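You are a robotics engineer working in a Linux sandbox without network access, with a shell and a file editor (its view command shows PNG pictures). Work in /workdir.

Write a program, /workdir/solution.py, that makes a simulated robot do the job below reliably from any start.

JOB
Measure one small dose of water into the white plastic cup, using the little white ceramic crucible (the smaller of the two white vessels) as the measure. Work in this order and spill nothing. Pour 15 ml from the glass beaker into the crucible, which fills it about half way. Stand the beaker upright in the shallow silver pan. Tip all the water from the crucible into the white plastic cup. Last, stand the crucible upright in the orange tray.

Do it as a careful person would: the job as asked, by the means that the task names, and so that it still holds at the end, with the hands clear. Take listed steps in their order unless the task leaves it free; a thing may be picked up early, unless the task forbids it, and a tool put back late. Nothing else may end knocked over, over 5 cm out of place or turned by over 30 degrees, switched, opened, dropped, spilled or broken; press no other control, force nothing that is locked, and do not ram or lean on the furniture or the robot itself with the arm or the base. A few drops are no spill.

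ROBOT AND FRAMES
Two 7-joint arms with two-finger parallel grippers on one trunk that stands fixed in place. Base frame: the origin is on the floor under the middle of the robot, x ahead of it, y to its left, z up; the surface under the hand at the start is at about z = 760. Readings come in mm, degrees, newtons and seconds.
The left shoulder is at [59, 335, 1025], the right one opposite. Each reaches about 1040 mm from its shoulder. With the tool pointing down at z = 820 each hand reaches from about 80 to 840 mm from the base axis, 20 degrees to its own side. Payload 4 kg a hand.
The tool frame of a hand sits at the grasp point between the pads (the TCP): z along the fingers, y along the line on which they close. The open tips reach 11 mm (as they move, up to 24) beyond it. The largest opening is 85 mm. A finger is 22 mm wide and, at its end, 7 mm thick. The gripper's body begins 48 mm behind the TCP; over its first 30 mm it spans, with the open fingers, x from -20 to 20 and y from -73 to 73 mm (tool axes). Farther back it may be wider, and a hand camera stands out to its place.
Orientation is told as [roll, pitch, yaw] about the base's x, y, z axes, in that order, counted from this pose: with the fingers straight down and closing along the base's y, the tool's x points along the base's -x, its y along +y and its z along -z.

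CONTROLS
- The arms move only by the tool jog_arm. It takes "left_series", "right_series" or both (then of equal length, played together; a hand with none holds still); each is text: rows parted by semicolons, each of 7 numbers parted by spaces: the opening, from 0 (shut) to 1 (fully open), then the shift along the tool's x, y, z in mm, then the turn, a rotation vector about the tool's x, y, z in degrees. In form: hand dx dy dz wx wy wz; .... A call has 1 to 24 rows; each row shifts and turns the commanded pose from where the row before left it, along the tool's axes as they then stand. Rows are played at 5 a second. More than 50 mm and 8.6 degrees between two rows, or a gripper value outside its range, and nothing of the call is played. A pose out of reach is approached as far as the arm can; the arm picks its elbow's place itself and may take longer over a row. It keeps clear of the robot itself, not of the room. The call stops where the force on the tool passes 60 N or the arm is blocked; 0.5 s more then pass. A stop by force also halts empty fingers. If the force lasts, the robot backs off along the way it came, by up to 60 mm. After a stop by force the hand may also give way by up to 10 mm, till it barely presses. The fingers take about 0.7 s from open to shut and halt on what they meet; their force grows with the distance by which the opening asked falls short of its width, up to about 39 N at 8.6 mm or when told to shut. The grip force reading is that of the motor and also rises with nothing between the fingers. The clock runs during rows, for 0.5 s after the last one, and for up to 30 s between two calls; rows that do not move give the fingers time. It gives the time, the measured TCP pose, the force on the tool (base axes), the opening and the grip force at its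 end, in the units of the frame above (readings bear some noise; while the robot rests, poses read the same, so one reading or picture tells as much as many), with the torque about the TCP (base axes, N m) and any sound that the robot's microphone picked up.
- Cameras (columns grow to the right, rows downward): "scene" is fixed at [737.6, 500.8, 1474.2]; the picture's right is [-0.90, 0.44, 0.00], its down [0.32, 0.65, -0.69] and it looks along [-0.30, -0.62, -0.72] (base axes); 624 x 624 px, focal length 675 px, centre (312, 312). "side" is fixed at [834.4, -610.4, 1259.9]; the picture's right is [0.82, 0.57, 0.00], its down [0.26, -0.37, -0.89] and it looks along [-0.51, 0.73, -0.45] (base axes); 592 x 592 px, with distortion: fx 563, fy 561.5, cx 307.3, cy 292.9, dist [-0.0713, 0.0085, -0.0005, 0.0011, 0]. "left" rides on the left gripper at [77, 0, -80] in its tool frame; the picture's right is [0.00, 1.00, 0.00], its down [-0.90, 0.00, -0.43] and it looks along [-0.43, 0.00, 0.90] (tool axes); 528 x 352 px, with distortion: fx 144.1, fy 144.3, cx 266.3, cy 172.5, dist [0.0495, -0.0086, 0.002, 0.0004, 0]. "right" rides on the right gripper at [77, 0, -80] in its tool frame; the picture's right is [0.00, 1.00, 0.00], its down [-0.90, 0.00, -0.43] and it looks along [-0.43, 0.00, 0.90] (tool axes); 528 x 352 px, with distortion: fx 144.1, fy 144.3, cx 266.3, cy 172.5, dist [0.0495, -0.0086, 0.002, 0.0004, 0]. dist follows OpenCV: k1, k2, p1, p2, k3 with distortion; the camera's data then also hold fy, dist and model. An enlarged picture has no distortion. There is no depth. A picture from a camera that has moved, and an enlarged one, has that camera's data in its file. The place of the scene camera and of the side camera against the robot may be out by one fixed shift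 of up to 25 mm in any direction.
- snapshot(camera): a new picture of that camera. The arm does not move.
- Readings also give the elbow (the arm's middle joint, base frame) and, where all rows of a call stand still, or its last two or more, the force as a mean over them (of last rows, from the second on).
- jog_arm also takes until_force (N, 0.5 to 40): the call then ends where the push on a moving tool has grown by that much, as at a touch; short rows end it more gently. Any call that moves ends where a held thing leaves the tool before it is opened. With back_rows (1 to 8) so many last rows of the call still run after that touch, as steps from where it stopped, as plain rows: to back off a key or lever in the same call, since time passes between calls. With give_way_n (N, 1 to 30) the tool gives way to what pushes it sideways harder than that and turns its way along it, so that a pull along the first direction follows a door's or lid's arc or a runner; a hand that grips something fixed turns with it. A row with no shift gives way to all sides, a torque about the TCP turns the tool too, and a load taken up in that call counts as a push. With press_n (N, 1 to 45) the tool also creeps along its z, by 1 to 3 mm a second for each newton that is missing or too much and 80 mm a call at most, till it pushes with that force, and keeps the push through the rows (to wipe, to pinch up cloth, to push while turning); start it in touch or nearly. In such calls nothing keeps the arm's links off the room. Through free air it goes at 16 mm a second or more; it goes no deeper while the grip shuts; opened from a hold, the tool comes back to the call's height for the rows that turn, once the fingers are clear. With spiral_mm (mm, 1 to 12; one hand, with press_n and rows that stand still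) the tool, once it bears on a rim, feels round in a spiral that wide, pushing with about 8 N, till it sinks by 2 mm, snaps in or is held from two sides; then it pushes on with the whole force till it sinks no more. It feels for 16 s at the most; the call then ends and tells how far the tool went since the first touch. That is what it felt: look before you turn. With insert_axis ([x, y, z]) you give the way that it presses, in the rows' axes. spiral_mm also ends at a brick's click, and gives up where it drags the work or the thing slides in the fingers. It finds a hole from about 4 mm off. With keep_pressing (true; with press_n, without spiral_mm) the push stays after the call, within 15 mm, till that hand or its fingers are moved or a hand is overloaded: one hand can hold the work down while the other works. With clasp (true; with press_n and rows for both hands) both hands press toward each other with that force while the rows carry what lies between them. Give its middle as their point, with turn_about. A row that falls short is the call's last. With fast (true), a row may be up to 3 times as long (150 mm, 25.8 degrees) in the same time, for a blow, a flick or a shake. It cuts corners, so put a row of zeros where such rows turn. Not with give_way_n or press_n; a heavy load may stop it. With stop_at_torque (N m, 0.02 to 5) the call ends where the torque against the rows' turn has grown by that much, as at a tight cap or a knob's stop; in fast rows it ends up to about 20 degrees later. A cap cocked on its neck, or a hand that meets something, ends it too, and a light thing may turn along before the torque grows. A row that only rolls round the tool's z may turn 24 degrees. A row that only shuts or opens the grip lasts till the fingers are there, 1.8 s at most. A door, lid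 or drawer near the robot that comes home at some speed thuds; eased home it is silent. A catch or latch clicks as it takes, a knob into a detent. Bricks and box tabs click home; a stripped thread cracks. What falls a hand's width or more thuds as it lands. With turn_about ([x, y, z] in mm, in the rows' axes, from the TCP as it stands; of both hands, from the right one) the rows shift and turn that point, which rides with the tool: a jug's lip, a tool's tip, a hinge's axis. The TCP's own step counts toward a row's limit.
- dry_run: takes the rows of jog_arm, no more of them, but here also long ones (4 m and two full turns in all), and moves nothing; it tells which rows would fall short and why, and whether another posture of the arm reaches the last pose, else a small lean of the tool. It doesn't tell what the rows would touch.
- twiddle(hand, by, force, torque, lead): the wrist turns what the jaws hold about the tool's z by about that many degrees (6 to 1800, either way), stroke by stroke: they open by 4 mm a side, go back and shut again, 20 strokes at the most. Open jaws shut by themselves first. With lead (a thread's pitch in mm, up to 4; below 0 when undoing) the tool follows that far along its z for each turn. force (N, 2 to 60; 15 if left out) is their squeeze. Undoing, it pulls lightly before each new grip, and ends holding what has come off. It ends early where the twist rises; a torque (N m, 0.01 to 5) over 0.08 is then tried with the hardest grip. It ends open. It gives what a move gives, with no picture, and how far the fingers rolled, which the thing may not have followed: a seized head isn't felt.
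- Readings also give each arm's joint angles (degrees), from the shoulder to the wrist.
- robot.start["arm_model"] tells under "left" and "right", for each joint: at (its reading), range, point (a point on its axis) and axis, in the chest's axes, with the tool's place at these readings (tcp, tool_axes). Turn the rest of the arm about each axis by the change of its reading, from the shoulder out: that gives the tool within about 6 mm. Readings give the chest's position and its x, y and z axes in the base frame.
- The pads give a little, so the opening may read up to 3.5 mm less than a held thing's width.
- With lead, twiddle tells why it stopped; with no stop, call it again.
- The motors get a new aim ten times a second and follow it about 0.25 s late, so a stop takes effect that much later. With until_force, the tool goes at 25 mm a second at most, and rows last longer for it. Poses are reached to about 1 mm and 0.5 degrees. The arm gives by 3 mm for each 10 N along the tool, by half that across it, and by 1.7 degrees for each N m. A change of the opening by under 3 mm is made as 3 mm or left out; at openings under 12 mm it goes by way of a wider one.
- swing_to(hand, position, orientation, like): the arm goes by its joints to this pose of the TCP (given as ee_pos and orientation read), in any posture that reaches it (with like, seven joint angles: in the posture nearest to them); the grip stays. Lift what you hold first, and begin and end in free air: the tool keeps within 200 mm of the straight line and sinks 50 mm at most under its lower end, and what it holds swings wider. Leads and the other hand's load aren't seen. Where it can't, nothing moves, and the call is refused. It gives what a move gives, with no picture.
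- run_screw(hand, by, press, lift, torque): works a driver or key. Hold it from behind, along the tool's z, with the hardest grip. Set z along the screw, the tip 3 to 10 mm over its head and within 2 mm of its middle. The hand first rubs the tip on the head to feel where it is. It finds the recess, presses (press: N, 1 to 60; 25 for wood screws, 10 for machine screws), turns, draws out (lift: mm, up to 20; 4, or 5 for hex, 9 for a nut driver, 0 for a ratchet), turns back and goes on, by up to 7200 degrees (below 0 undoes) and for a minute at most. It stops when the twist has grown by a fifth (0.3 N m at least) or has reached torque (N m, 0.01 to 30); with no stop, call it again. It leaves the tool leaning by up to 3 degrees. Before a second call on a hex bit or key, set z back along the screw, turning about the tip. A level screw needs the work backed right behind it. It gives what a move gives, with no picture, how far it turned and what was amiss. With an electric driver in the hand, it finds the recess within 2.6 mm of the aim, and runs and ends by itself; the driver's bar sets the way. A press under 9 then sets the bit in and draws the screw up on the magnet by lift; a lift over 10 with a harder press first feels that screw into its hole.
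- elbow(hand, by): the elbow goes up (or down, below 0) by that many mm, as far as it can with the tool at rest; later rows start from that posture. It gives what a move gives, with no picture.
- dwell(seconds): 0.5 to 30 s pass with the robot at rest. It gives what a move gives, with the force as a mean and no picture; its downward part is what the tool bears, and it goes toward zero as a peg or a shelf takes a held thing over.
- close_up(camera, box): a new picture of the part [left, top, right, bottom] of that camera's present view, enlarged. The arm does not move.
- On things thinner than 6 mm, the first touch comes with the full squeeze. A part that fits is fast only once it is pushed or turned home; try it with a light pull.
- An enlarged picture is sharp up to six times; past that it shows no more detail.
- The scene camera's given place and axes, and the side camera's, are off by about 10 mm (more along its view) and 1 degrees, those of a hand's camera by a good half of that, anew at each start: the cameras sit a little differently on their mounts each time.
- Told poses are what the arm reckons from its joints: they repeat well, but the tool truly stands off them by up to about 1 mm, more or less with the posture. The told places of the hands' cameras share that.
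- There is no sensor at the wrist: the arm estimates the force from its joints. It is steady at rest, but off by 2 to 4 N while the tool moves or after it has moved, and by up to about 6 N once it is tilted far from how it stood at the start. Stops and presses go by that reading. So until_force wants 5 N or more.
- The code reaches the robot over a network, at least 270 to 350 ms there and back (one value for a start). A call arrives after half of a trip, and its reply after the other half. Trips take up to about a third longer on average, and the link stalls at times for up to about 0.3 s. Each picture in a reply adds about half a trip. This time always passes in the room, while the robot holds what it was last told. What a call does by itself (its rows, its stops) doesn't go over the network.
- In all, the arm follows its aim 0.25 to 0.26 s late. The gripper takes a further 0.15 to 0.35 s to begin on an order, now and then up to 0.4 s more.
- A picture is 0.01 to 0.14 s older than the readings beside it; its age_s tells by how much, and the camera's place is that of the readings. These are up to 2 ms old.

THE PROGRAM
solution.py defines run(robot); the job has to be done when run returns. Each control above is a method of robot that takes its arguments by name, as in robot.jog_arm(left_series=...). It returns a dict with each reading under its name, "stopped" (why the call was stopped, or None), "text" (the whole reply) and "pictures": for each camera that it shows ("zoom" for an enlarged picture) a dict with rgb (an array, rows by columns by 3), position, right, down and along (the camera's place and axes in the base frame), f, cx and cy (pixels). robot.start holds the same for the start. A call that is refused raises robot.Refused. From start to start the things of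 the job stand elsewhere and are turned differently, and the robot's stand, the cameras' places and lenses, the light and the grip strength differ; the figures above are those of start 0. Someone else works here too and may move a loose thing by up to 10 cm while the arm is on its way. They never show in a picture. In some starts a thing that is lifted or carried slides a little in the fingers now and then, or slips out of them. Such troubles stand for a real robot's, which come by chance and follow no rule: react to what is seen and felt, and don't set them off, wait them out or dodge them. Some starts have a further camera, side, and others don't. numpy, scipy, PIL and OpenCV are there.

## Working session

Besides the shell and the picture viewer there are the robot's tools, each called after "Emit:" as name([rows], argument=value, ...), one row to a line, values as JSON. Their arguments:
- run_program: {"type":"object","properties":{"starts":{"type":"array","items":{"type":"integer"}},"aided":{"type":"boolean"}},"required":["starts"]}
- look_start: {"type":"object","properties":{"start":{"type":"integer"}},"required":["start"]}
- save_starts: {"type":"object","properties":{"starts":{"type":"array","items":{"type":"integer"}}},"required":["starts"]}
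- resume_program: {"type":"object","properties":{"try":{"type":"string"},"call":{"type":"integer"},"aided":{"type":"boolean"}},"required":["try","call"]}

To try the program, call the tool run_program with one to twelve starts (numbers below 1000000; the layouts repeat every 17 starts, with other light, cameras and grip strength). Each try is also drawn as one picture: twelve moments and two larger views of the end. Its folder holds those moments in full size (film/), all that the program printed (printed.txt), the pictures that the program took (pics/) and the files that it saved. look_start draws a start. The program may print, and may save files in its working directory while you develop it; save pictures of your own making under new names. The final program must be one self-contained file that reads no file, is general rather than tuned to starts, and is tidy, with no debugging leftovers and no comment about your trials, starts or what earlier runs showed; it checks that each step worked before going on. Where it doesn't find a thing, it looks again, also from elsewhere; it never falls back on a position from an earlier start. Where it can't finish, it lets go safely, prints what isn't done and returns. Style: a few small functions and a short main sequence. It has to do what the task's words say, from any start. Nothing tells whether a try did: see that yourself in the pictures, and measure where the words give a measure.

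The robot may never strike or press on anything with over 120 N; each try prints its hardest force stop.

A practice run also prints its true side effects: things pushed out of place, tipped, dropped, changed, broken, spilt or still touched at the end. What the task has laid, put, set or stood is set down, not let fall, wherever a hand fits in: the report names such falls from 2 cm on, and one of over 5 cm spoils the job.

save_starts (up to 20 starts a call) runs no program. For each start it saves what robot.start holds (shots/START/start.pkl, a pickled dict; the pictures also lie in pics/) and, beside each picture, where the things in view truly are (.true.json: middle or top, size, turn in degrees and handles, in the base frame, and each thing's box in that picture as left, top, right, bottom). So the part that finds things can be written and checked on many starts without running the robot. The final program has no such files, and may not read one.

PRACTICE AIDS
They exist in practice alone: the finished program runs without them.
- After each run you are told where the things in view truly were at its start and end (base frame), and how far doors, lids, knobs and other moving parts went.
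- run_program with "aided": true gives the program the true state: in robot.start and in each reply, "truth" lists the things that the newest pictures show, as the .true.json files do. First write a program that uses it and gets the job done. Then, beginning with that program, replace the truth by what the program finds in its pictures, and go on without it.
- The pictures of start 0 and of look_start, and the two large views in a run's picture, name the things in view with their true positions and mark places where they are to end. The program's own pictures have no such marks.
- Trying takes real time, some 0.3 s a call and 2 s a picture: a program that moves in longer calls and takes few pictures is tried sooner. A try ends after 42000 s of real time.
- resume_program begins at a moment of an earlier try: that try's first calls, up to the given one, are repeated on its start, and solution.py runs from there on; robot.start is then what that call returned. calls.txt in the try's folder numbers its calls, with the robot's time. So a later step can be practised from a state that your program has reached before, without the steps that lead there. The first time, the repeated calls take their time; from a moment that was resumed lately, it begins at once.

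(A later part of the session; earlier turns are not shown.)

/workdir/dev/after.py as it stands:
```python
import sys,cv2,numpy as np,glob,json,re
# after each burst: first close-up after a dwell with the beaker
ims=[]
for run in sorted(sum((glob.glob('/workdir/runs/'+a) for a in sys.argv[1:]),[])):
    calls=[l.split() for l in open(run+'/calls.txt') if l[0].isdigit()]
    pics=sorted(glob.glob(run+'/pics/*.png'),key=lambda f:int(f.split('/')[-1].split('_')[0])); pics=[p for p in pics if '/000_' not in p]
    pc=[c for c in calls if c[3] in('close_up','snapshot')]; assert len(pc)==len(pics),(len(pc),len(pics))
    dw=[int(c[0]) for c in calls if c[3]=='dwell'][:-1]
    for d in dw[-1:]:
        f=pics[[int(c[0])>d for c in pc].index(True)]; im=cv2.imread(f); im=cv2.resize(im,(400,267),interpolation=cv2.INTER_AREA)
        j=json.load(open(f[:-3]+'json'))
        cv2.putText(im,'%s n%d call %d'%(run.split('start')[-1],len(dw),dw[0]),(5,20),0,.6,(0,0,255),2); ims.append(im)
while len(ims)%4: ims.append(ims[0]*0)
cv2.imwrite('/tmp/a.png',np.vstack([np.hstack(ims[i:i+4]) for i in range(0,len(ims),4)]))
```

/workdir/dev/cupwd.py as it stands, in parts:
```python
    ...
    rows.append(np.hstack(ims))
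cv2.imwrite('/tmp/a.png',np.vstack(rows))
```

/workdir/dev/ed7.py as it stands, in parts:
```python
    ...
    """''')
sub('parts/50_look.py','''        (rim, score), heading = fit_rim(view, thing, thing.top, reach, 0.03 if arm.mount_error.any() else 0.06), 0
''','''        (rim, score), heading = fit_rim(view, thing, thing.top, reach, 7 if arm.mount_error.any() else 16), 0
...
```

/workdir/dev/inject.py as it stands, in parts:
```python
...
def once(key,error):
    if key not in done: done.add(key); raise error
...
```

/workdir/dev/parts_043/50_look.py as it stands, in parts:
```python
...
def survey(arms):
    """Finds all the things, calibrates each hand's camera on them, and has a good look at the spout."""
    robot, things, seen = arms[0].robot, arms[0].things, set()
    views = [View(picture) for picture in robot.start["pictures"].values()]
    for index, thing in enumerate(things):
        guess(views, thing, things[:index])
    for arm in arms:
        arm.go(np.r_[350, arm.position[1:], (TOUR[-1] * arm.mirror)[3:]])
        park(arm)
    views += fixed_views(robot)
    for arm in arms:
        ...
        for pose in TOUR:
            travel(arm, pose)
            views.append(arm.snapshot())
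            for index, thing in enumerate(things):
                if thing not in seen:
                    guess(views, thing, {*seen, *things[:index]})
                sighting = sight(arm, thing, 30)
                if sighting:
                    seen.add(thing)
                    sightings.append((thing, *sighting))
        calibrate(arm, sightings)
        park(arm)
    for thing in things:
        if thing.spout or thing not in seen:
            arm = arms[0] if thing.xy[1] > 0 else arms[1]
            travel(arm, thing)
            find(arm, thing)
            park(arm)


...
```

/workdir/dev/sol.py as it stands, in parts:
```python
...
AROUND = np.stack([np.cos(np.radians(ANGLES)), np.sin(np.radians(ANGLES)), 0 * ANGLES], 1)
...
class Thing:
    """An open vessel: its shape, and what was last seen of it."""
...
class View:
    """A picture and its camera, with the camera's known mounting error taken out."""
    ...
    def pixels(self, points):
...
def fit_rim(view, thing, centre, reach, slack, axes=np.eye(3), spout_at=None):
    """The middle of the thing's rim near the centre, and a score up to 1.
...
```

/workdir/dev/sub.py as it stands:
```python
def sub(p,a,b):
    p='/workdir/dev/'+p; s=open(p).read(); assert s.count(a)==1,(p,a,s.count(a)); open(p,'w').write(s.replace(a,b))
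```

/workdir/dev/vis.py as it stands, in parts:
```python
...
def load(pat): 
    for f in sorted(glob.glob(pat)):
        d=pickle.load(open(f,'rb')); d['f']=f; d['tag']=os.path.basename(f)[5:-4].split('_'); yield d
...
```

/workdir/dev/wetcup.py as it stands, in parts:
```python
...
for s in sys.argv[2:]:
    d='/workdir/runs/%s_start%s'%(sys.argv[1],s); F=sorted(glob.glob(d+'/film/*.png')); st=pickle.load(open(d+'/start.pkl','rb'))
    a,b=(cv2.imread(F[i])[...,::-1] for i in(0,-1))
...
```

```bash
cd /workdir; grep -n "survey" runs/051_start180/ev.txt | grep -E "pan|calib|beaker" | cut -c1-170; echo; echo "surveys that ended with a thing >15 mm off:"; python3 - <<'E'
import glob,re,numpy as np
n=0
for f in sorted(glob.glob('/workdir/runs/*/ev.txt')):
    L=[l for l in open(f) if 'calib right' in l]
    if not L: continue
    n+=1; e=[np.linalg.norm(np.array(x.split(),float)) for x in re.findall(r'\[(.*?)\]',L[0])[1:]]
    if e and max(e)>15: print(f[14:-7],np.round(e),[l.split()[5] for l in open(f) if 'survey/find sight' in l and ' OK ' in l])
print(n,'surveys')
E
ls runs/051_start180 | grep pan | head
```

```text
2:12 28 survey sight l beaker no sc -1.00 [ 550. -156.] err [ 2.4 17.1]  
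3:12 28 survey guess pan [ 574. -234.] [757. -28.]
4:13 28 survey sight l pan OK sc 0.29 [ 566.7 -231.5] err [-190.3 -203.5] dz -10.4 
8:19 38 survey sight l beaker no sc -1.00 [ 550. -154.] err [ 2.4 19.1]  
9:19 38 survey sight l pan no sc -1.00 [ 566.7 -231.5] err [-190.3 -203.5]  
13:26 47 survey sight l beaker OK sc 0.44 [ 530.6 -155.7] err [-17.   17.4] dz -5.6 head 174/-106 depth None
14:27 47 survey sight l pan no sc 0.25 [ 566.7 -231.5] err [-190.3 -203.5]  
17:29 47 survey calib left 9 [-5.2  7.9 -4.7 -0.4  0.1  0.1] [0.  0.4] [0.3 1.5] [-200.3 -205. ] [0.1 0.5] [ 1.2 -0.2]
19:38 70 survey sight r beaker OK sc 0.62 [ 556.7 -173.3] err [ 9.1 -0.2] dz 1.7 head -105/-106 depth None
20:39 70 survey sight r pan no sc 0.13 [ 556.7 -233. ] err [-200.3 -205. ]  
24:44 80 survey sight r beaker OK sc 0.51 [ 548.6 -162.8] err [ 1.1 10.3] dz 5.1 head -105/-106 depth None
25:45 80 survey sight r pan no sc 0.07 [ 556.7 -233. ] err [-200.3 -205. ]  
29:51 88 survey sight r beaker OK sc 0.53 [ 532.  -167.2] err [-15.6   5.9] dz -1.2 head -105/-106 depth None
30:52 88 survey sight r pan no sc 0.07 [ 556.7 -233. ] err [-200.3 -205. ]  
33:53 88 survey calib right 7 [ 0.4  9.5  2.4 -0.3 -0.3 -0.1] [-6.5  0.9] [-1.8  1.2] [-200.3 -205. ] [0.1 0.5] [-2.2  0.2]
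34:60 111 survey/find sight r beaker OK sc 0.53 [ 545.8 -170.8] err [-1.7  2.2] dz -1.1 head -105/-106 depth None

surveys that ended with a thing >15 mm off:
011_start10 [8.4179e+04 1.0000e+00 0.0000e+00 2.0000e+00 1.0000e+00] []
011_start11 [7.6682e+04 1.0000e+00 2.0000e+00 1.0000e+00 1.0000e+00] []
011_start2 [4.6034e+04 0.0000e+00 1.0000e+00 0.0000e+00 1.7000e+01] []
011_start33 [1.950e+03 4.165e+03 2.000e+00 1.000e+00 1.000e+00] []
011_start4 [2.39912e+05 1.00000e+00 1.00000e+00 0.00000e+00 1.00000e+00] []
011_start6 [2.6968e+04 1.0000e+00 2.0000e+00 1.0000e+00 0.0000e+00] []
012_start2 [23.  0.  1.  1.  1.] []
019_start107 [20.  0.  1.  0.  1.] []
019_start109 [18.  0.  1.  2.  1.] []
019_start111 [16.  0.  1.  4.  0.] []
019_start116 [20.  2.  3.  1.  3.] []
041_start172 [ 9.  3. 16.  5. 16.] ['beaker']
051_start180 [  7.   2. 287.   1.   2.] ['beaker']
71 surveys
p013_surve_left_pan.pkl
p027_surve_left_pan.pkl
p039_surve_right_pan.pkl
p045_surve_right_pan.pkl
p052_surve_right_pan.pkl
p158_stand_left_pan.pkl
p161_find_left_pan.pkl
p165_find_left_pan.pkl
p170_stand_left_pan.pkl
p183_stand-find_left_pan.pkl
```

```bash
cd /workdir/dev; python3 - <<'E'
import pickle,cv2,numpy as np
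from sol import *
ims=[]
for n in('p013_surve_left_pan','p039_surve_right_pan'):
    e=pickle.load(open(f'/workdir/runs/051_start180/{n}.pkl','rb')); v=View(e['pic']); im=e['pic']['rgb'][...,::-1].copy()
    t=Thing("pan", 44.3, 15, 0.7, floor=4,xy=e['ctx']['thing']['xy']); r,sc=fit_rim(v,t,t.top,30,28)
    for p in v.pixels(r+44.3*AROUND[::3]): cv2.circle(im,tuple(int(x) for x in p),2,(0,0,255),-1)
    cv2.putText(im,'%.2f'%sc,(5,20),0,.6,(0,0,255),2); ims.append(im)
cv2.imwrite('/tmp/a.png',np.hstack(ims))
E
python3 - <<'E'
import glob,re,numpy as np
# per survey and thing: how often it was seen and how well
rows=[]
for f in sorted(glob.glob('/workdir/runs/0[2-5]*/ev.txt')):
    S={}
    for l in open(f):
        m=re.search(r' survey sight (.) (\w+) (OK|no) sc (\S+) .*err \[(.*?)\]',l)
        if m: S.setdefault(m[2],[]).append((m[3]=='OK',float(m[4]),np.linalg.norm(np.array(m[5].split(),float))))
    for k,v in S.items():
        ok=[x for x in v if x[0]]; rows.append((len(ok),max([x[1] for x in ok],default=0),k,f[14:-7],max([x[2] for x in ok],default=0)))
print(len(rows),'things; seen n times:',np.bincount([r[0] for r in rows]))
for r in sorted(rows)[:14]: print(r[0],'%.2f'%r[1],r[2],r[3],'%.0f'%r[4])
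E
```

```text
235 things; seen n times: [  0   2  39  35  49 103   7]
1 0.28 beaker 020_start117 25
1 0.29 pan 051_start180 279
2 0.34 crucible 025_start155 7
2 0.38 crucible 020_start121 14
2 0.39 crucible 041_start172 16
2 0.39 crucible 042_start172 16
2 0.41 beaker 041_start172 16
2 0.41 cup 020_start21 12
2 0.42 cup 021_start21 12
2 0.42 cup 025_start157 11
2 0.43 beaker 025_start162 9
2 0.43 beaker 041_start162 9
2 0.43 cup 041_start174 6
2 0.44 beaker 042_start162 9
```

View /tmp/a.png

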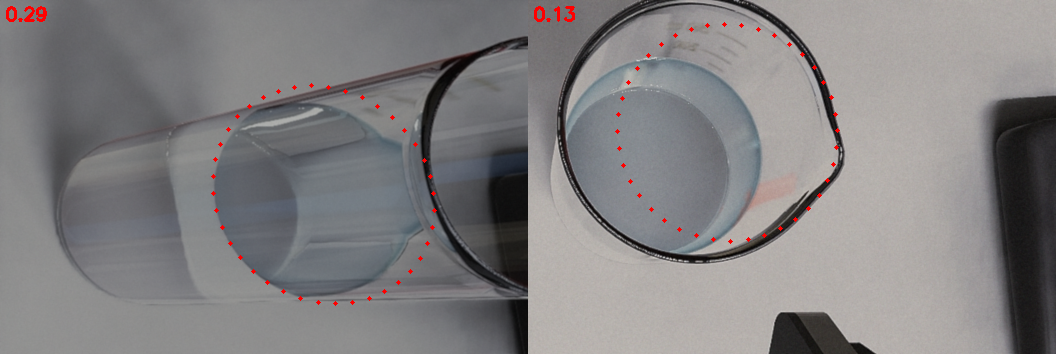

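```bash
cd /workdir/dev; python3 - <<'E'
from sub import sub
f='parts/50_look.py'
sub(f,'''"""Finds all the things, calibrates each hand's camera on them, and has a good look at the spout."""''','''"""Finds all the things and calibrates each hand's camera. Looks again at the spout, and at what showed once."""''')
sub(f,"arms[0].robot, arms[0].things, set()","arms[0].robot, arms[0].things, []")
sub(f,"seen.add(thing)","seen.append(thing)")
sub(f,"if thing.spout or thing not in seen:","if thing.spout or seen.count(thing) < 2:")
E
sh build.sh; cp sol.py ../solution.py; cd ..; diff runs/043_start177/solution.py solution.py; awk 'length>120' solution.py | wc -l; python3 -B -c "import solution"
```

```text
791,792c791,792
<     """Finds all the things, calibrates each hand's camera on them, and has a good look at the spout."""
<     robot, things, seen = arms[0].robot, arms[0].things, set()
---
>     """Finds all the things and calibrates each hand's camera. Looks again at the spout, and at what showed once."""
>     robot, things, seen = arms[0].robot, arms[0].things, []
810c810
<                     seen.add(thing)
---
>                     seen.append(thing)
815c815
<         if thing.spout or thing not in seen:
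---
>         if thing.spout or seen.count(thing) < 2:
0
```

Emit:
run_program(starts=[189,190,191,192,193,194,195,196,197,198,199,200])

```text
start 189: the program ran to its end; ended at 462 s after 222 calls; force stops 0; side effects: none; picture: runs/052_start189/film.png
truly, at the start (base frame, mm): lab beaker middle [505.0, -203.0, 807.0], turned -172.0 degrees; crucible middle [721.0, -17.0, 780.0], turned 0.0 degrees; weighing pan middle [705.0, -127.0, 768.0], turned -46.0 degrees; plastic cup middle [488.0, 58.0, 790.0], turned 89.0 degrees; small sample tray middle [533.0, 239.0, 772.0], turned 159.0 degrees
truly, at the end (base frame, mm): lab beaker middle [708.0, -125.0, 811.0], turned -128.0 degrees; crucible middle [533.0, 238.0, 784.0], turned 59.0 degrees; weighing pan middle [705.0, -127.0, 767.0], turned -46.0 degrees; plastic cup middle [488.0, 58.0, 790.0], turned 89.0 degrees; small sample tray middle [533.0, 239.0, 772.0], turned 159.0 degrees; bench cloth middle [413.0, 618.0, 901.0], its own corners [[300.0, 707.0, 901.0], [322.0, 511.0, 901.0], [519.0, 532.0, 901.0], [497.0, 728.0, 901.0]], 100% lying open; keyboard middle [560.0, -540.0, 773.0], turned -87.0 degrees
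14.7 ml are in the crucible

start 190: the program ran to its end; ended at 391 s after 189 calls; force stops 0; side effects: none; picture: runs/052_start190/film.png
truly, at the start (base frame, mm): lab beaker middle [551.0, -182.0, 807.0], turned 88.0 degrees; crucible middle [476.0, 27.0, 780.0], turned -104.0 degrees; weighing pan middle [771.0, -107.0, 768.0], turned -173.0 degrees; plastic cup middle [550.0, 12.0, 790.0], turned 9.0 degrees; small sample tray middle [697.0, 167.0, 772.0], turned 112.0 degrees
truly, at the end (base frame, mm): lab beaker middle [774.0, -105.0, 811.0], turned -122.0 degrees; crucible middle [698.0, 166.0, 784.0], turned -60.0 degrees; weighing pan middle [771.0, -107.0, 767.0], turned -173.0 degrees; plastic cup middle [550.0, 12.0, 790.0], turned 9.0 degrees; small sample tray middle [697.0, 167.0, 772.0], turned 112.0 degrees; bench cloth middle [413.0, 618.0, 901.0], its own corners [[300.0, 707.0, 901.0], [322.0, 511.0, 901.0], [519.0, 532.0, 901.0], [497.0, 728.0, 901.0]], 100% lying open; keyboard middle [560.0, -540.0, 773.0], turned -87.0 degrees; focus knob middle [460.0, 760.0, 948.0], turned to 0.0 degrees (shut 0.0, open 270.0)
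truly, parts that move: focus knob turns from 0 (shut) to 270 (open) degrees: 0 at the start, 0 to 0 on the way, 0 at the end; metallurgical microscope power switch turns from 0 (shut) to 24 (open) degrees: -0 at the start, -0 to -0 on the way, -0 at the end
14.9 ml are in the crucible

start 191: the program ran to its end; ended at 386 s after 188 calls; force stops 0; side effects: none; picture: runs/052_start191/film.png
truly, at the start (base frame, mm): lab beaker middle [596.0, -82.0, 807.0], turned -175.0 degrees; crucible middle [541.0, 134.0, 780.0], turned 166.0 degrees; weighing pan middle [597.0, -211.0, 768.0], turned -148.0 degrees; plastic cup middle [482.0, 252.0, 790.0], turned -114.0 degrees; small sample tray middle [389.0, 117.0, 772.0], turned 164.0 degrees; quartz window box middle [610.0, -122.0, 1345.0], turned -87.0 degrees
truly, at the end (base frame, mm): lab beaker middle [599.0, -214.0, 811.0], turned 133.0 degrees; crucible middle [389.0, 117.0, 784.0], turned 176.0 degrees; weighing pan middle [597.0, -211.0, 767.0], turned -148.0 degrees; plastic cup middle [482.0, 252.0, 790.0], turned -115.0 degrees; small sample tray middle [389.0, 117.0, 772.0], turned 164.0 degrees; bench cloth middle [363.0, 618.0, 901.0], its own corners [[250.0, 707.0, 901.0], [271.0, 511.0, 901.0], [469.0, 532.0, 901.0], [447.0, 728.0, 901.0]], 100% lying open; keyboard middle [510.0, -540.0, 773.0], turned -87.0 degrees; focus knob middle [410.0, 760.0, 948.0], turned to 0.0 degrees (shut 0.0, open 270.0); metallurgical microscope power switch middle [335.0, 800.0, 941.0], turned to -0.0 degrees (shut 0.0, open 24.0); flat monitor middle [760.0, -600.0, 920.0], turned -93.0 degrees
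truly, parts that move: metallurgical microscope power switch turns from 0 (shut) to 24 (open) degrees: -0 at the start, -0 to -0 on the way, -0 at the end; focus knob turns from 0 (shut) to 270 (open) degrees: 0 at the start, 0 to 0 on the way, 0 at the end
15.5 ml are in the crucible

start 192: the program ran to its end; ended at 419 s after 201 calls; force stops 0; side effects: none; picture: runs/052_start192/film.png
truly, at the start (base frame, mm): lab beaker middle [526.0, -266.0, 807.0], turned -176.0 degrees; crucible middle [507.0, -17.0, 780.0], turned -70.0 degrees; weighing pan middle [778.0, -131.0, 768.0], turned 67.0 degrees; plastic cup middle [599.0, 56.0, 790.0], turned -52.0 degrees; small sample tray middle [790.0, 191.0, 772.0], turned -45.0 degrees
truly, at the end (base frame, mm): lab beaker middle [780.0, -129.0, 811.0], turned -131.0 degrees; crucible middle [791.0, 190.0, 784.0], turned 29.0 degrees; weighing pan middle [778.0, -131.0, 767.0], turned 67.0 degrees; plastic cup middle [599.0, 56.0, 790.0], turned -52.0 degrees; small sample tray middle [790.0, 191.0, 772.0], turned -45.0 degrees; bench cloth middle [413.0, 568.0, 901.0], its own corners [[300.0, 657.0, 901.0], [321.0, 461.0, 901.0], [519.0, 482.0, 901.0], [497.0, 678.0, 901.0]], 100% lying open; focus knob middle [460.0, 710.0, 948.0], turned to 0.0 degrees (shut 0.0, open 270.0); metallurgical microscope power switch middle [385.0, 750.0, 941.0], turned to -0.0 degrees (shut 0.0, open 24.0); keyboard middle [560.0, -590.0, 773.0], turned -87.0 degrees; microscope lamp knob middle [379.0, 860.0, 940.0], turned to 0.0 degrees (shut 0.0, open 120.0)
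truly, parts that move: focus knob turns from 0 (shut) to 270 (open) degrees: 0 at the start, 0 to 0 on the way, 0 at the end; metallurgical microscope power switch turns from 0 (shut) to 24 (open) degrees: -0 at the start, -0 to -0 on the way, -0 at the end; microscope lamp knob turns from 0 (shut) to 120 (open) degrees: 0 at the start, 0 to 0 on the way, 0 at the end
14.9 ml are in the crucible

start 193: the program ran to its end; ended at 393 s after 195 calls; force stops 0; side effects: none; picture: runs/052_start193/film.png
truly, at the start (base frame, mm): lab beaker middle [391.0, 9.0, 807.0], turned 99.0 degrees; crucible middle [381.0, -86.0, 780.0], turned -133.0 degrees; weighing pan middle [657.0, -168.0, 768.0], turned -101.0 degrees; plastic cup middle [628.0, 268.0, 790.0], turned 68.0 degrees; small sample tray middle [617.0, -18.0, 772.0], turned 124.0 degrees
truly, at the end (base frame, mm): lab beaker middle [659.0, -169.0, 811.0], turned 158.0 degrees; crucible middle [618.0, -18.0, 784.0], turned -117.0 degrees; weighing pan middle [657.0, -168.0, 767.0], turned -101.0 degrees; plastic cup middle [628.0, 268.0, 790.0], turned 68.0 degrees; small sample tray middle [617.0, -18.0, 772.0], turned 124.0 degrees; bench cloth middle [363.0, 618.0, 901.0], its own corners [[250.0, 707.0, 901.0], [271.0, 511.0, 901.0], [469.0, 532.0, 901.0], [447.0, 728.0, 901.0]], 100% lying open; keyboard middle [510.0, -540.0, 773.0], turned -87.0 degrees; focus knob middle [410.0, 760.0, 948.0], turned to 0.0 degrees (shut 0.0, open 270.0); metallurgical microscope power switch middle [335.0, 800.0, 941.0], turned to -0.0 degrees (shut 0.0, open 24.0); flat monitor middle [760.0, -600.0, 920.0], turned -93.0 degrees
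truly, parts that move: focus knob turns from 0 (shut) to 270 (open) degrees: 0 at the start, 0 to 0 on the way, 0 at the end; metallurgical microscope power switch turns from 0 (shut) to 24 (open) degrees: -0 at the start, -0 to -0 on the way, -0 at the end
15.5 ml are in the crucible

start 194: the program ran to its end; ended at 381 s after 192 calls; force stops 0; side effects: none; picture: runs/052_start194/film.png
truly, at the start (base frame, mm): lab beaker middle [436.0, -189.0, 807.0], turned 119.0 degrees; crucible middle [530.0, -98.0, 780.0], turned -114.0 degrees; weighing pan middle [568.0, -215.0, 768.0], turned 93.0 degrees; plastic cup middle [469.0, 277.0, 790.0], turned 21.0 degrees; small sample tray middle [672.0, 128.0, 772.0], turned -139.0 degrees
truly, at the end (base frame, mm): lab beaker middle [570.0, -217.0, 811.0], turned 134.0 degrees; crucible middle [671.0, 129.0, 784.0], turned -83.0 degrees; weighing pan middle [568.0, -215.0, 767.0], turned 93.0 degrees; plastic cup middle [469.0, 277.0, 790.0], turned 21.0 degrees; small sample tray middle [672.0, 128.0, 772.0], turned -139.0 degrees; bench cloth middle [363.0, 618.0, 901.0], its own corners [[250.0, 707.0, 901.0], [272.0, 511.0, 901.0], [469.0, 532.0, 901.0], [447.0, 728.0, 901.0]], 100% lying open; keyboard middle [510.0, -540.0, 773.0], turned -87.0 degrees; focus knob middle [410.0, 760.0, 948.0], turned to 0.0 degrees (shut 0.0, open 270.0); metallurgical microscope power switch middle [335.0, 800.0, 941.0], turned to -0.0 degrees (shut 0.0, open 24.0); flat monitor middle [760.0, -600.0, 920.0], turned -93.0 degrees
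truly, parts that move: focus knob turns from 0 (shut) to 270 (open) degrees: 0 at the start, 0 to 0 on the way, 0 at the end; metallurgical microscope power switch turns from 0 (shut) to 24 (open) degrees: -0 at the start, -0 to -0 on the way, -0 at the end
15.5 ml are in the crucible

start 195: the program ran to its end; ended at 393 s after 193 calls; force stops 0; side effects: none; picture: runs/052_start195/film.png
truly, at the start (base frame, mm): lab beaker middle [564.0, -225.0, 807.0], turned -127.0 degrees; crucible middle [393.0, -153.0, 780.0], turned 52.0 degrees; weighing pan middle [611.0, -65.0, 768.0], turned -57.0 degrees; plastic cup middle [431.0, 29.0, 790.0], turned -162.0 degrees; small sample tray middle [515.0, 296.0, 772.0], turned -133.0 degrees
truly, at the end (base frame, mm): lab beaker middle [612.0, -62.0, 811.0], turned -81.0 degrees; crucible middle [515.0, 296.0, 784.0], turned 50.0 degrees; weighing pan middle [611.0, -65.0, 767.0], turned -57.0 degrees; plastic cup middle [431.0, 29.0, 790.0], turned -162.0 degrees; small sample tray middle [515.0, 296.0, 772.0], turned -133.0 degrees; bench cloth middle [363.0, 618.0, 901.0], its own corners [[250.0, 707.0, 901.0], [272.0, 511.0, 901.0], [469.0, 532.0, 901.0], [447.0, 728.0, 901.0]], 100% lying open; keyboard middle [510.0, -540.0, 773.0], turned -87.0 degrees; focus knob middle [410.0, 760.0, 948.0], turned to 0.0 degrees (shut 0.0, open 270.0); metallurgical microscope power switch middle [335.0, 800.0, 941.0], turned to -0.0 degrees (shut 0.0, open 24.0); flat monitor middle [760.0, -600.0, 920.0], turned -93.0 degrees
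truly, parts that move: focus knob turns from 0 (shut) to 270 (open) degrees: 0 at the start, 0 to 0 on the way, 0 at the end; metallurgical microscope power switch turns from 0 (shut) to 24 (open) degrees: -0 at the start, -0 to -0 on the way, -0 at the end
15.3 ml are in the crucible

start 196: the program ran to its end; ended at 415 s after 191 calls; force stops 0; side effects: none; picture: runs/052_start196/film.png
truly, at the start (base frame, mm): lab beaker middle [485.0, -241.0, 807.0], turned 4.0 degrees; crucible middle [459.0, -98.0, 780.0], turned -78.0 degrees; weighing pan middle [692.0, -53.0, 768.0], turned 137.0 degrees; plastic cup middle [690.0, 252.0, 790.0], turned -122.0 degrees; small sample tray middle [792.0, 128.0, 772.0], turned 146.0 degrees; bench cloth middle [413.0, 568.0, 901.0], its own corners [[300.0, 657.0, 901.0], [322.0, 461.0, 901.0], [519.0, 482.0, 901.0], [497.0, 678.0, 901.0]], 100% lying open; keyboard middle [560.0, -590.0, 773.0], turned -87.0 degrees
truly, at the end (base frame, mm): lab beaker middle [695.0, -51.0, 811.0], turned -177.0 degrees; crucible middle [792.0, 128.0, 784.0], turned 42.0 degrees; weighing pan middle [692.0, -53.0, 767.0], turned 137.0 degrees; plastic cup middle [690.0, 252.0, 790.0], turned -122.0 degrees; small sample tray middle [792.0, 128.0, 772.0], turned 146.0 degrees; bench cloth middle [413.0, 568.0, 901.0], its own corners [[300.0, 657.0, 901.0], [322.0, 461.0, 901.0], [519.0, 482.0, 901.0], [497.0, 678.0, 901.0]], 100% lying open; focus knob middle [460.0, 710.0, 948.0], turned to 0.0 degrees (shut 0.0, open 270.0); metallurgical microscope power switch middle [385.0, 750.0, 941.0], turned to -0.0 degrees (shut 0.0, open 24.0); keyboard middle [560.0, -590.0, 773.0], turned -87.0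 degrees
truly, parts that move: focus knob turns from 0 (shut) to 270 (open) degrees: 0 at the start, 0 to 0 on the way, 0 at the end; metallurgical microscope power switch turns from 0 (shut) to 24 (open) degrees: -0 at the start, -0 to -0 on the way, -0 at the end
15.9 ml are in the crucible

start 197: the program ran to its end; ended at 375 s after 179 calls; force stops 0; side effects: none; picture: runs/052_start197/film.png
truly, at the start (base frame, mm): lab beaker middle [547.0, -175.0, 807.0], turned 74.0 degrees; crucible middle [425.0, -8.0, 780.0], turned -40.0 degrees; weighing pan middle [757.0, -28.0, 768.0], turned 95.0 degrees; plastic cup middle [518.0, 226.0, 790.0], turned 88.0 degrees; small sample tray middle [689.0, 139.0, 772.0], turned -154.0 degrees; bench cloth middle [363.0, 618.0, 901.0], its own corners [[250.0, 707.0, 901.0], [272.0, 511.0, 901.0], [469.0, 532.0, 901.0], [447.0, 728.0, 901.0]], 100% lying open
truly, at the end (base frame, mm): lab beaker middle [759.0, -29.0, 811.0], turned 131.0 degrees; crucible middle [689.0, 139.0, 784.0], turned 28.0 degrees; weighing pan middle [757.0, -28.0, 767.0], turned 95.0 degrees; plastic cup middle [518.0, 226.0, 790.0], turned 88.0 degrees; small sample tray middle [689.0, 139.0, 772.0], turned -154.0 degrees; bench cloth middle [363.0, 618.0, 901.0], its own corners [[250.0, 707.0, 901.0], [272.0, 511.0, 901.0], [469.0, 532.0, 901.0], [447.0, 728.0, 901.0]], 100% lying open; keyboard middle [510.0, -540.0, 773.0], turned -87.0 degrees; focus knob middle [410.0, 760.0, 948.0], turned to 0.0 degrees (shut 0.0, open 270.0); metallurgical microscope power switch middle [335.0, 800.0, 941.0], turned to -0.0 degrees (shut 0.0, open 24.0); flat monitor middle [760.0, -600.0, 920.0], turned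 -93.0 degrees
truly, parts that move: focus knob turns from 0 (shut) to 270 (open) degrees: 0 at the start, 0 to 0 on the way, 0 at the end; metallurgical microscope power switch turns from 0 (shut) to 24 (open) degrees: -0 at the start, -0 to -0 on the way, -0 at the end
14.1 ml are in the crucible

start 198: the program ran to its end; ended at 417 s after 191 calls; force stops 0; side effects: none; picture: runs/052_start198/film.png
truly, at the start (base frame, mm): lab beaker middle [436.0, 27.0, 807.0], turned 117.0 degrees; crucible middle [580.0, 193.0, 780.0], turned -62.0 degrees; weighing pan middle [652.0, -200.0, 768.0], turned -178.0 degrees; plastic cup middle [534.0, 300.0, 790.0], turned -2.0 degrees; small sample tray middle [692.0, 130.0, 772.0], turned 36.0 degrees; bench cloth middle [363.0, 618.0, 901.0], its own corners [[250.0, 707.0, 901.0], [272.0, 511.0, 901.0], [469.0, 532.0, 901.0], [447.0, 728.0, 901.0]], 100% lying open
truly, at the end (base frame, mm): lab beaker middle [657.0, -202.0, 811.0], turned 159.0 degrees; crucible middle [692.0, 130.0, 784.0], turned -135.0 degrees; weighing pan middle [653.0, -201.0, 767.0], turned -178.0 degrees; plastic cup middle [534.0, 300.0, 790.0], turned -2.0 degrees; small sample tray middle [692.0, 130.0, 772.0], turned 36.0 degrees; bench cloth middle [363.0, 618.0, 901.0], its own corners [[250.0, 707.0, 901.0], [272.0, 511.0, 901.0], [469.0, 532.0, 901.0], [447.0, 728.0, 901.0]], 100% lying open; keyboard middle [510.0, -540.0, 773.0], turned -87.0 degrees; flat monitor middle [760.0, -600.0, 920.0], turned -93.0 degrees
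truly, parts that move: focus knob turns from 0 (shut) to 270 (open) degrees: 0 at the start, 0 to 0 on the way, 0 at the end; metallurgical microscope power switch turns from 0 (shut) to 24 (open) degrees: -0 at the start, -0 to -0 on the way, -0 at the end
14.1 ml are in the crucible

start 199: the program ran to its end; ended at 409 s after 198 calls; force stops 0; side effects: none; picture: runs/052_start199/film.png
truly, at the start (base frame, mm): lab beaker middle [532.0, 71.0, 807.0], turned 77.0 degrees; crucible middle [495.0, -29.0, 780.0], turned 40.0 degrees; weighing pan middle [643.0, -196.0, 768.0], turned 110.0 degrees; plastic cup middle [432.0, 147.0, 790.0], turned -147.0 degrees; small sample tray middle [686.0, 129.0, 772.0], turned -100.0 degrees
truly, at the end (base frame, mm): lab beaker middle [644.0, -198.0, 811.0], turned 107.0 degrees; crucible middle [686.0, 129.0, 784.0], turned 25.0 degrees; weighing pan middle [643.0, -196.0, 767.0], turned 110.0 degrees; plastic cup middle [432.0, 147.0, 790.0], turned -147.0 degrees; small sample tray middle [687.0, 129.0, 772.0], turned -100.0 degrees; bench cloth middle [363.0, 618.0, 901.0], its own corners [[250.0, 707.0, 901.0], [271.0, 511.0, 901.0], [469.0, 532.0, 901.0], [447.0, 728.0, 901.0]], 100% lying open; keyboard middle [510.0, -540.0, 773.0], turned -87.0 degrees
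truly, parts that move: focus knob turns from 0 (shut) to 270 (open) degrees: 0 at the start, 0 to 0 on the way, 0 at the end; metallurgical microscope power switch turns from 0 (shut) to 24 (open) degrees: -0 at the start, -0 to -0 on the way, -0 at the end
14.8 ml are in the crucible

start 200: the program ran to its end; ended at 384 s after 188 calls; force stops 0; side effects: none; picture: runs/052_start200/film.png
truly, at the start (base frame, mm): lab beaker middle [435.0, -117.0, 807.0], turned 19.0 degrees; crucible middle [410.0, 39.0, 780.0], turned 121.0 degrees; weighing pan middle [550.0, -166.0, 768.0], turned -9.0 degrees; plastic cup middle [492.0, 96.0, 790.0], turned 74.0 degrees; small sample tray middle [607.0, 50.0, 772.0], turned -116.0 degrees
truly, at the end (base frame, mm): lab beaker middle [554.0, -168.0, 811.0], turned 154.0 degrees; crucible middle [607.0, 50.0, 784.0], turned 77.0 degrees; weighing pan middle [550.0, -166.0, 767.0], turned -9.0 degrees; plastic cup middle [492.0, 96.0, 790.0], turned 74.0 degrees; small sample tray middle [607.0, 50.0, 772.0], turned -116.0 degrees; bench cloth middle [363.0, 618.0, 901.0], its own corners [[250.0, 707.0, 901.0], [272.0, 511.0, 901.0], [469.0, 532.0, 901.0], [447.0, 728.0, 901.0]], 100% lying open; keyboard middle [510.0, -540.0, 773.0], turned -87.0 degrees; focus knob middle [410.0, 760.0, 948.0], turned to 0.0 degrees (shut 0.0, open 270.0); metallurgical microscope power switch middle [335.0, 800.0, 941.0], turned to -0.0 degrees (shut 0.0, open 24.0); flat monitor middle [760.0, -600.0, 920.0], turned -93.0 degrees
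truly, parts that move: focus knob turns from 0 (shut) to 270 (open) degrees: 0 at the start, 0 to 0 on the way, 0 at the end; metallurgical microscope power switch turns from 0 (shut) to 24 (open) degrees: -0 at the start, -0 to -0 on the way, -0 at the end
14.0 ml are in the crucible
```

```bash
cd /workdir; cmp solution.py runs/052_start200/solution.py && echo "solution.py is the tested program"; cd dev; python3 after.py '052*'; cp /tmp/a.png /tmp/after052.png; python3 - <<'E'
import glob,cv2,numpy as np
emp,end=[],[]
for r in sorted(glob.glob('/workdir/runs/052*')):
    calls=[l.split() for l in open(r+'/calls.txt') if l[0].isdigit()]
    pics=[p for p in sorted(glob.glob(r+'/pics/*.png'),key=lambda f:int(f.split('/')[-1].split('_')[0])) if '/000_' not in p]
    pc=[int(c[0]) for c in calls if c[3] in('close_up','snapshot')]; d=[int(c[0]) for c in calls if c[3]=='dwell'][-1]
    a=cv2.imread(pics[[n>d for n in pc].index(True)]); b=cv2.imread(pics[-1])
    im=np.hstack([cv2.resize(x,(285,190),interpolation=cv2.INTER_AREA) for x in(a,b)]); cv2.putText(im,r[-3:],(5,22),0,.7,(0,0,255),2); emp.append(im)
    im=cv2.imread(sorted(glob.glob(r+'/film/*.png'))[-1]); h,w=im.shape[:2]; im=im[int(h*.2):,(w-h)//2:(w+h)//2]
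    im=cv2.resize(im,(400,320),interpolation=cv2.INTER_AREA); cv2.putText(im,r[-3:],(5,22),0,.7,(0,0,255),2); end.append(im)
cv2.imwrite('/tmp/emp052.png',np.vstack([np.hstack(emp[i:i+3]) for i in range(0,12,3)]))
cv2.imwrite('/tmp/end052.png',np.vstack([np.hstack(end[i:i+4]) for i in range(0,12,4)]))
E
```

```text
solution.py is the tested program
```

View /tmp/after052.png

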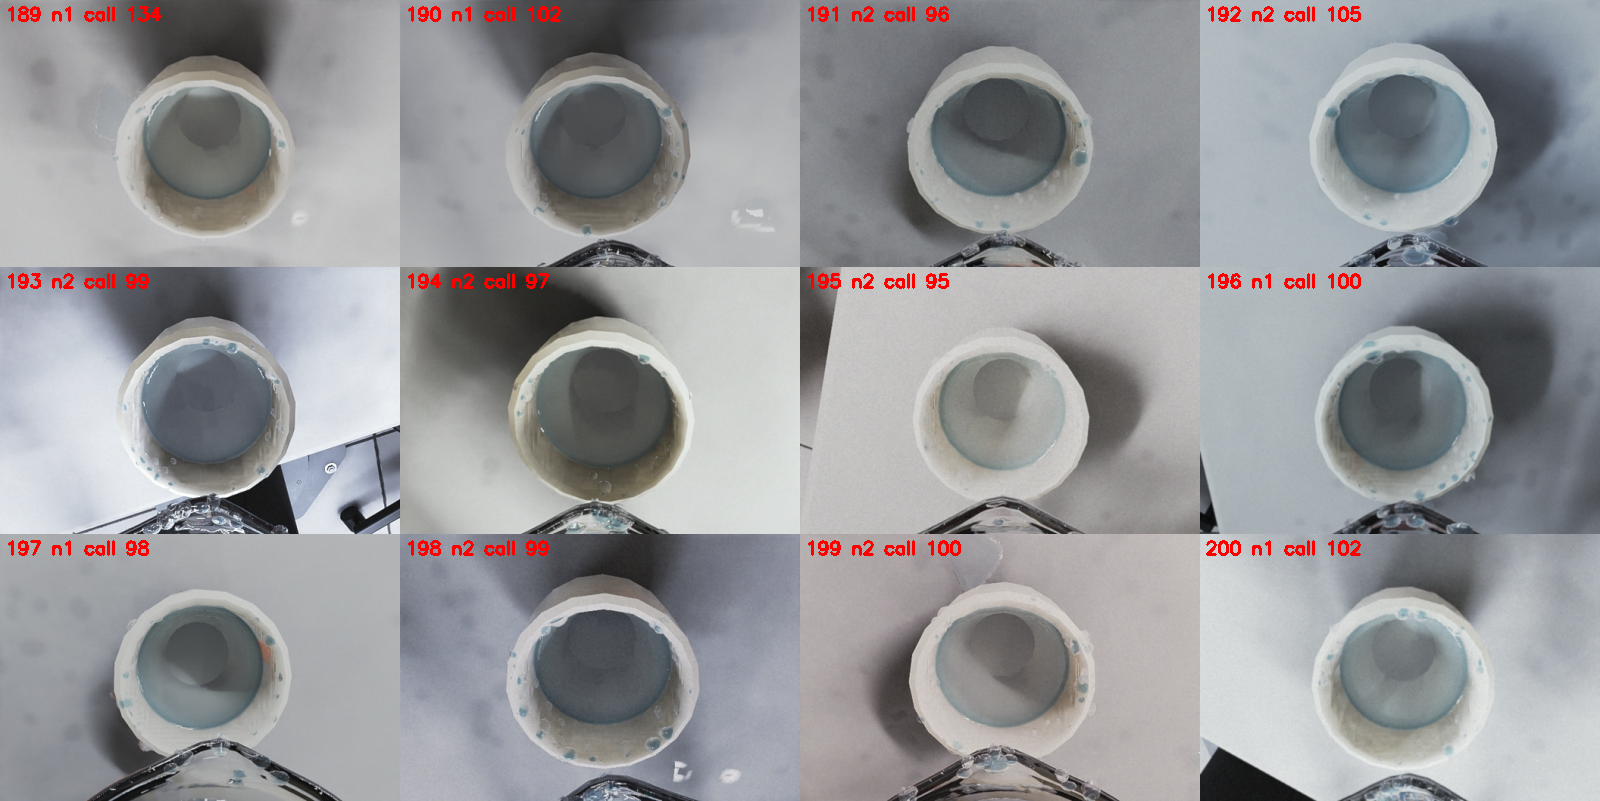

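View /tmp/emp052.png

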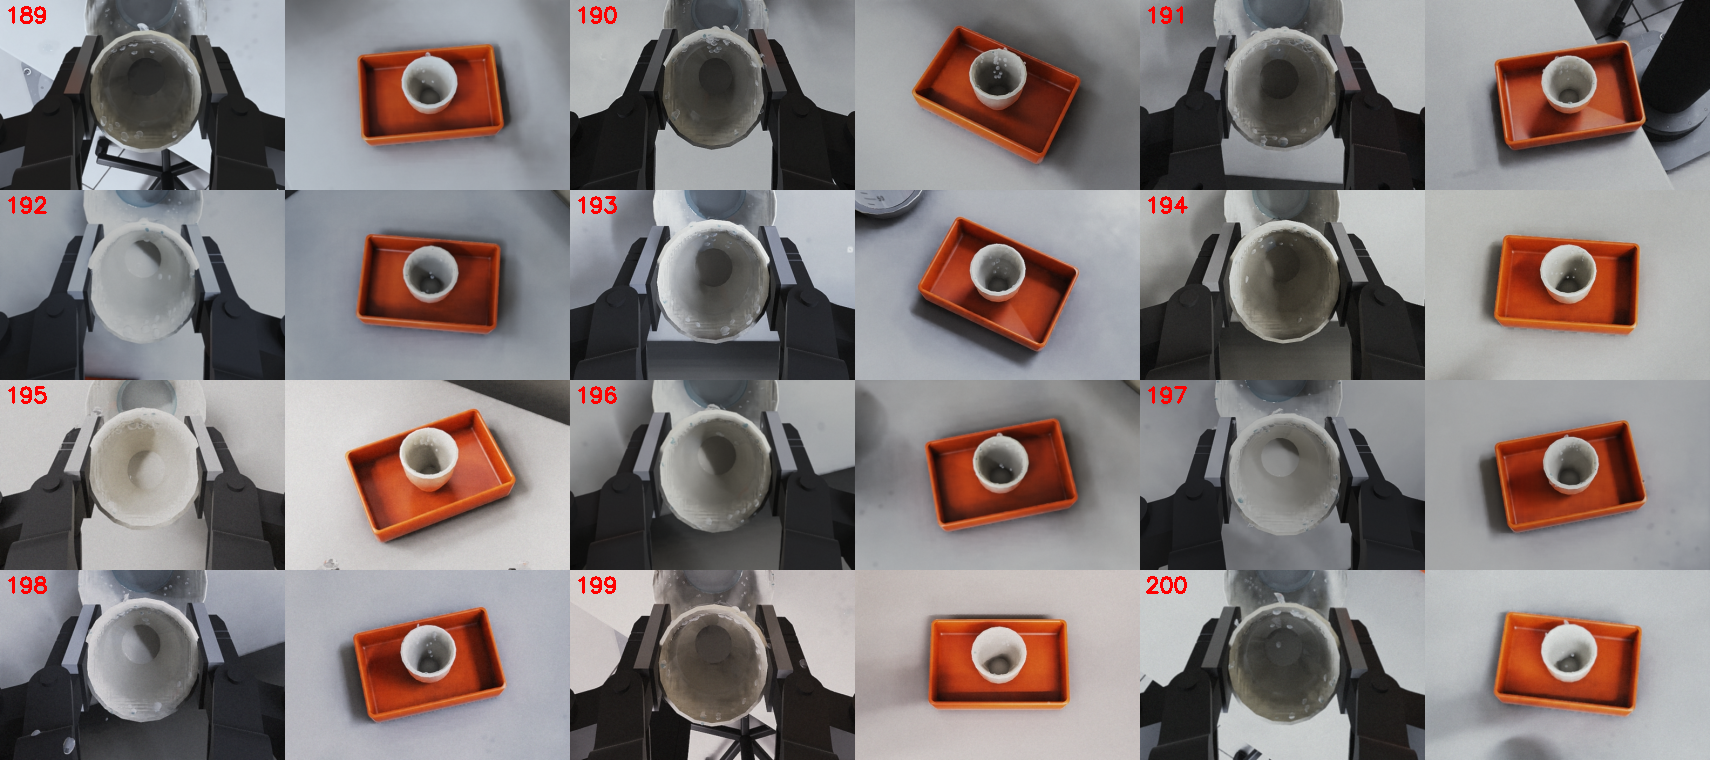

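View /tmp/end052.png

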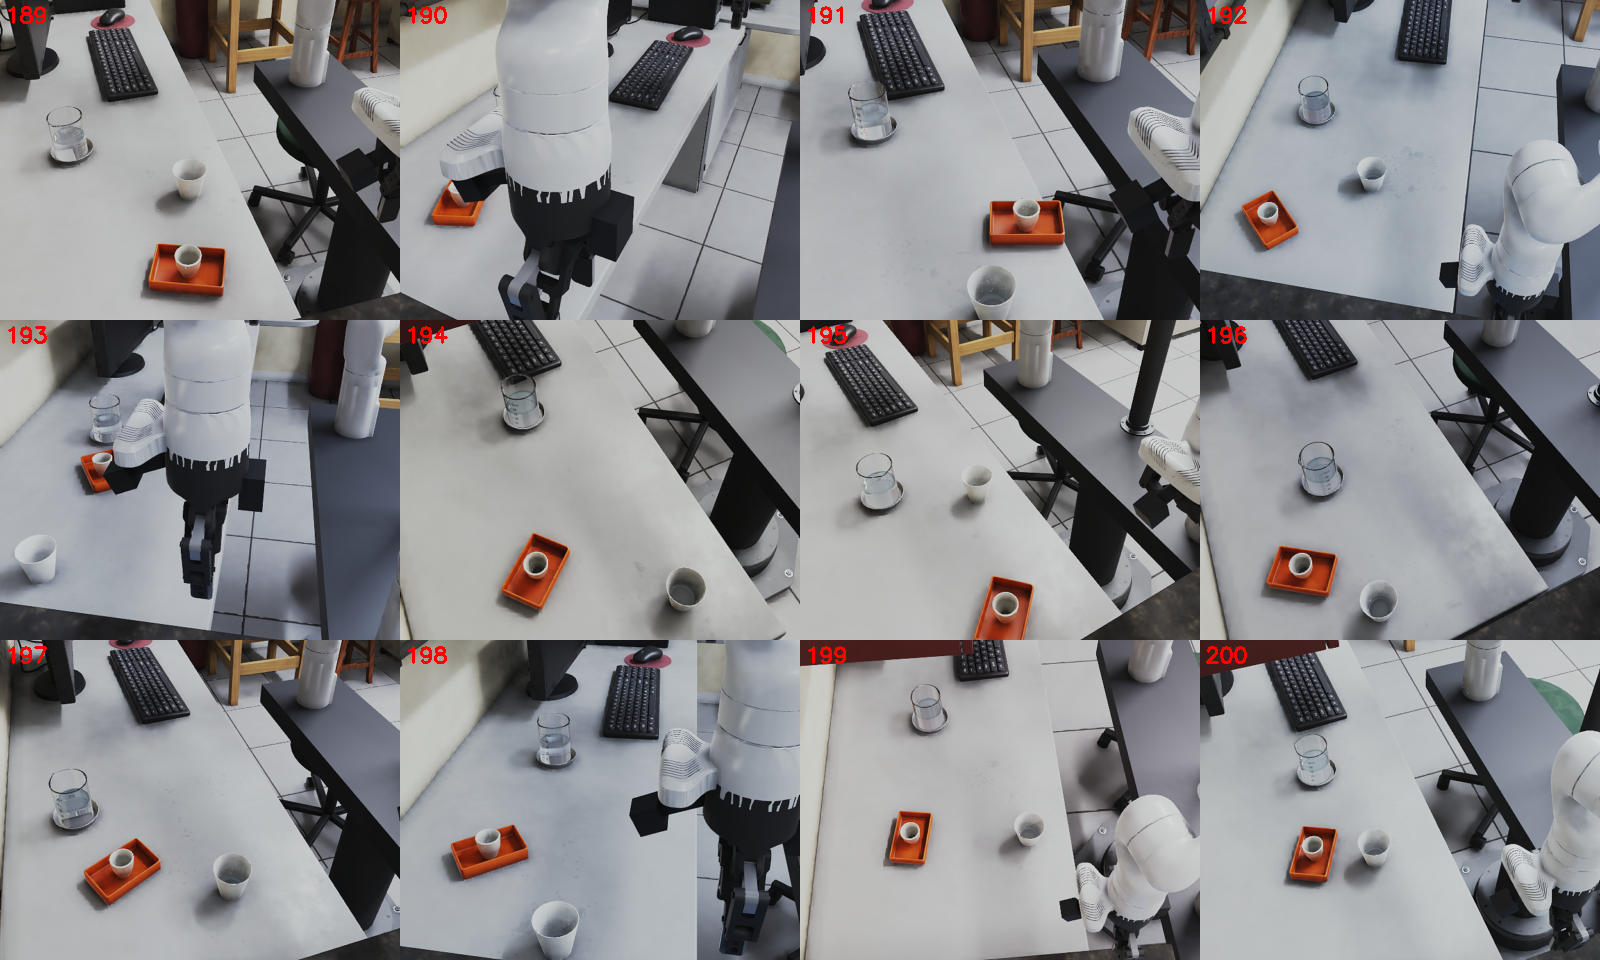

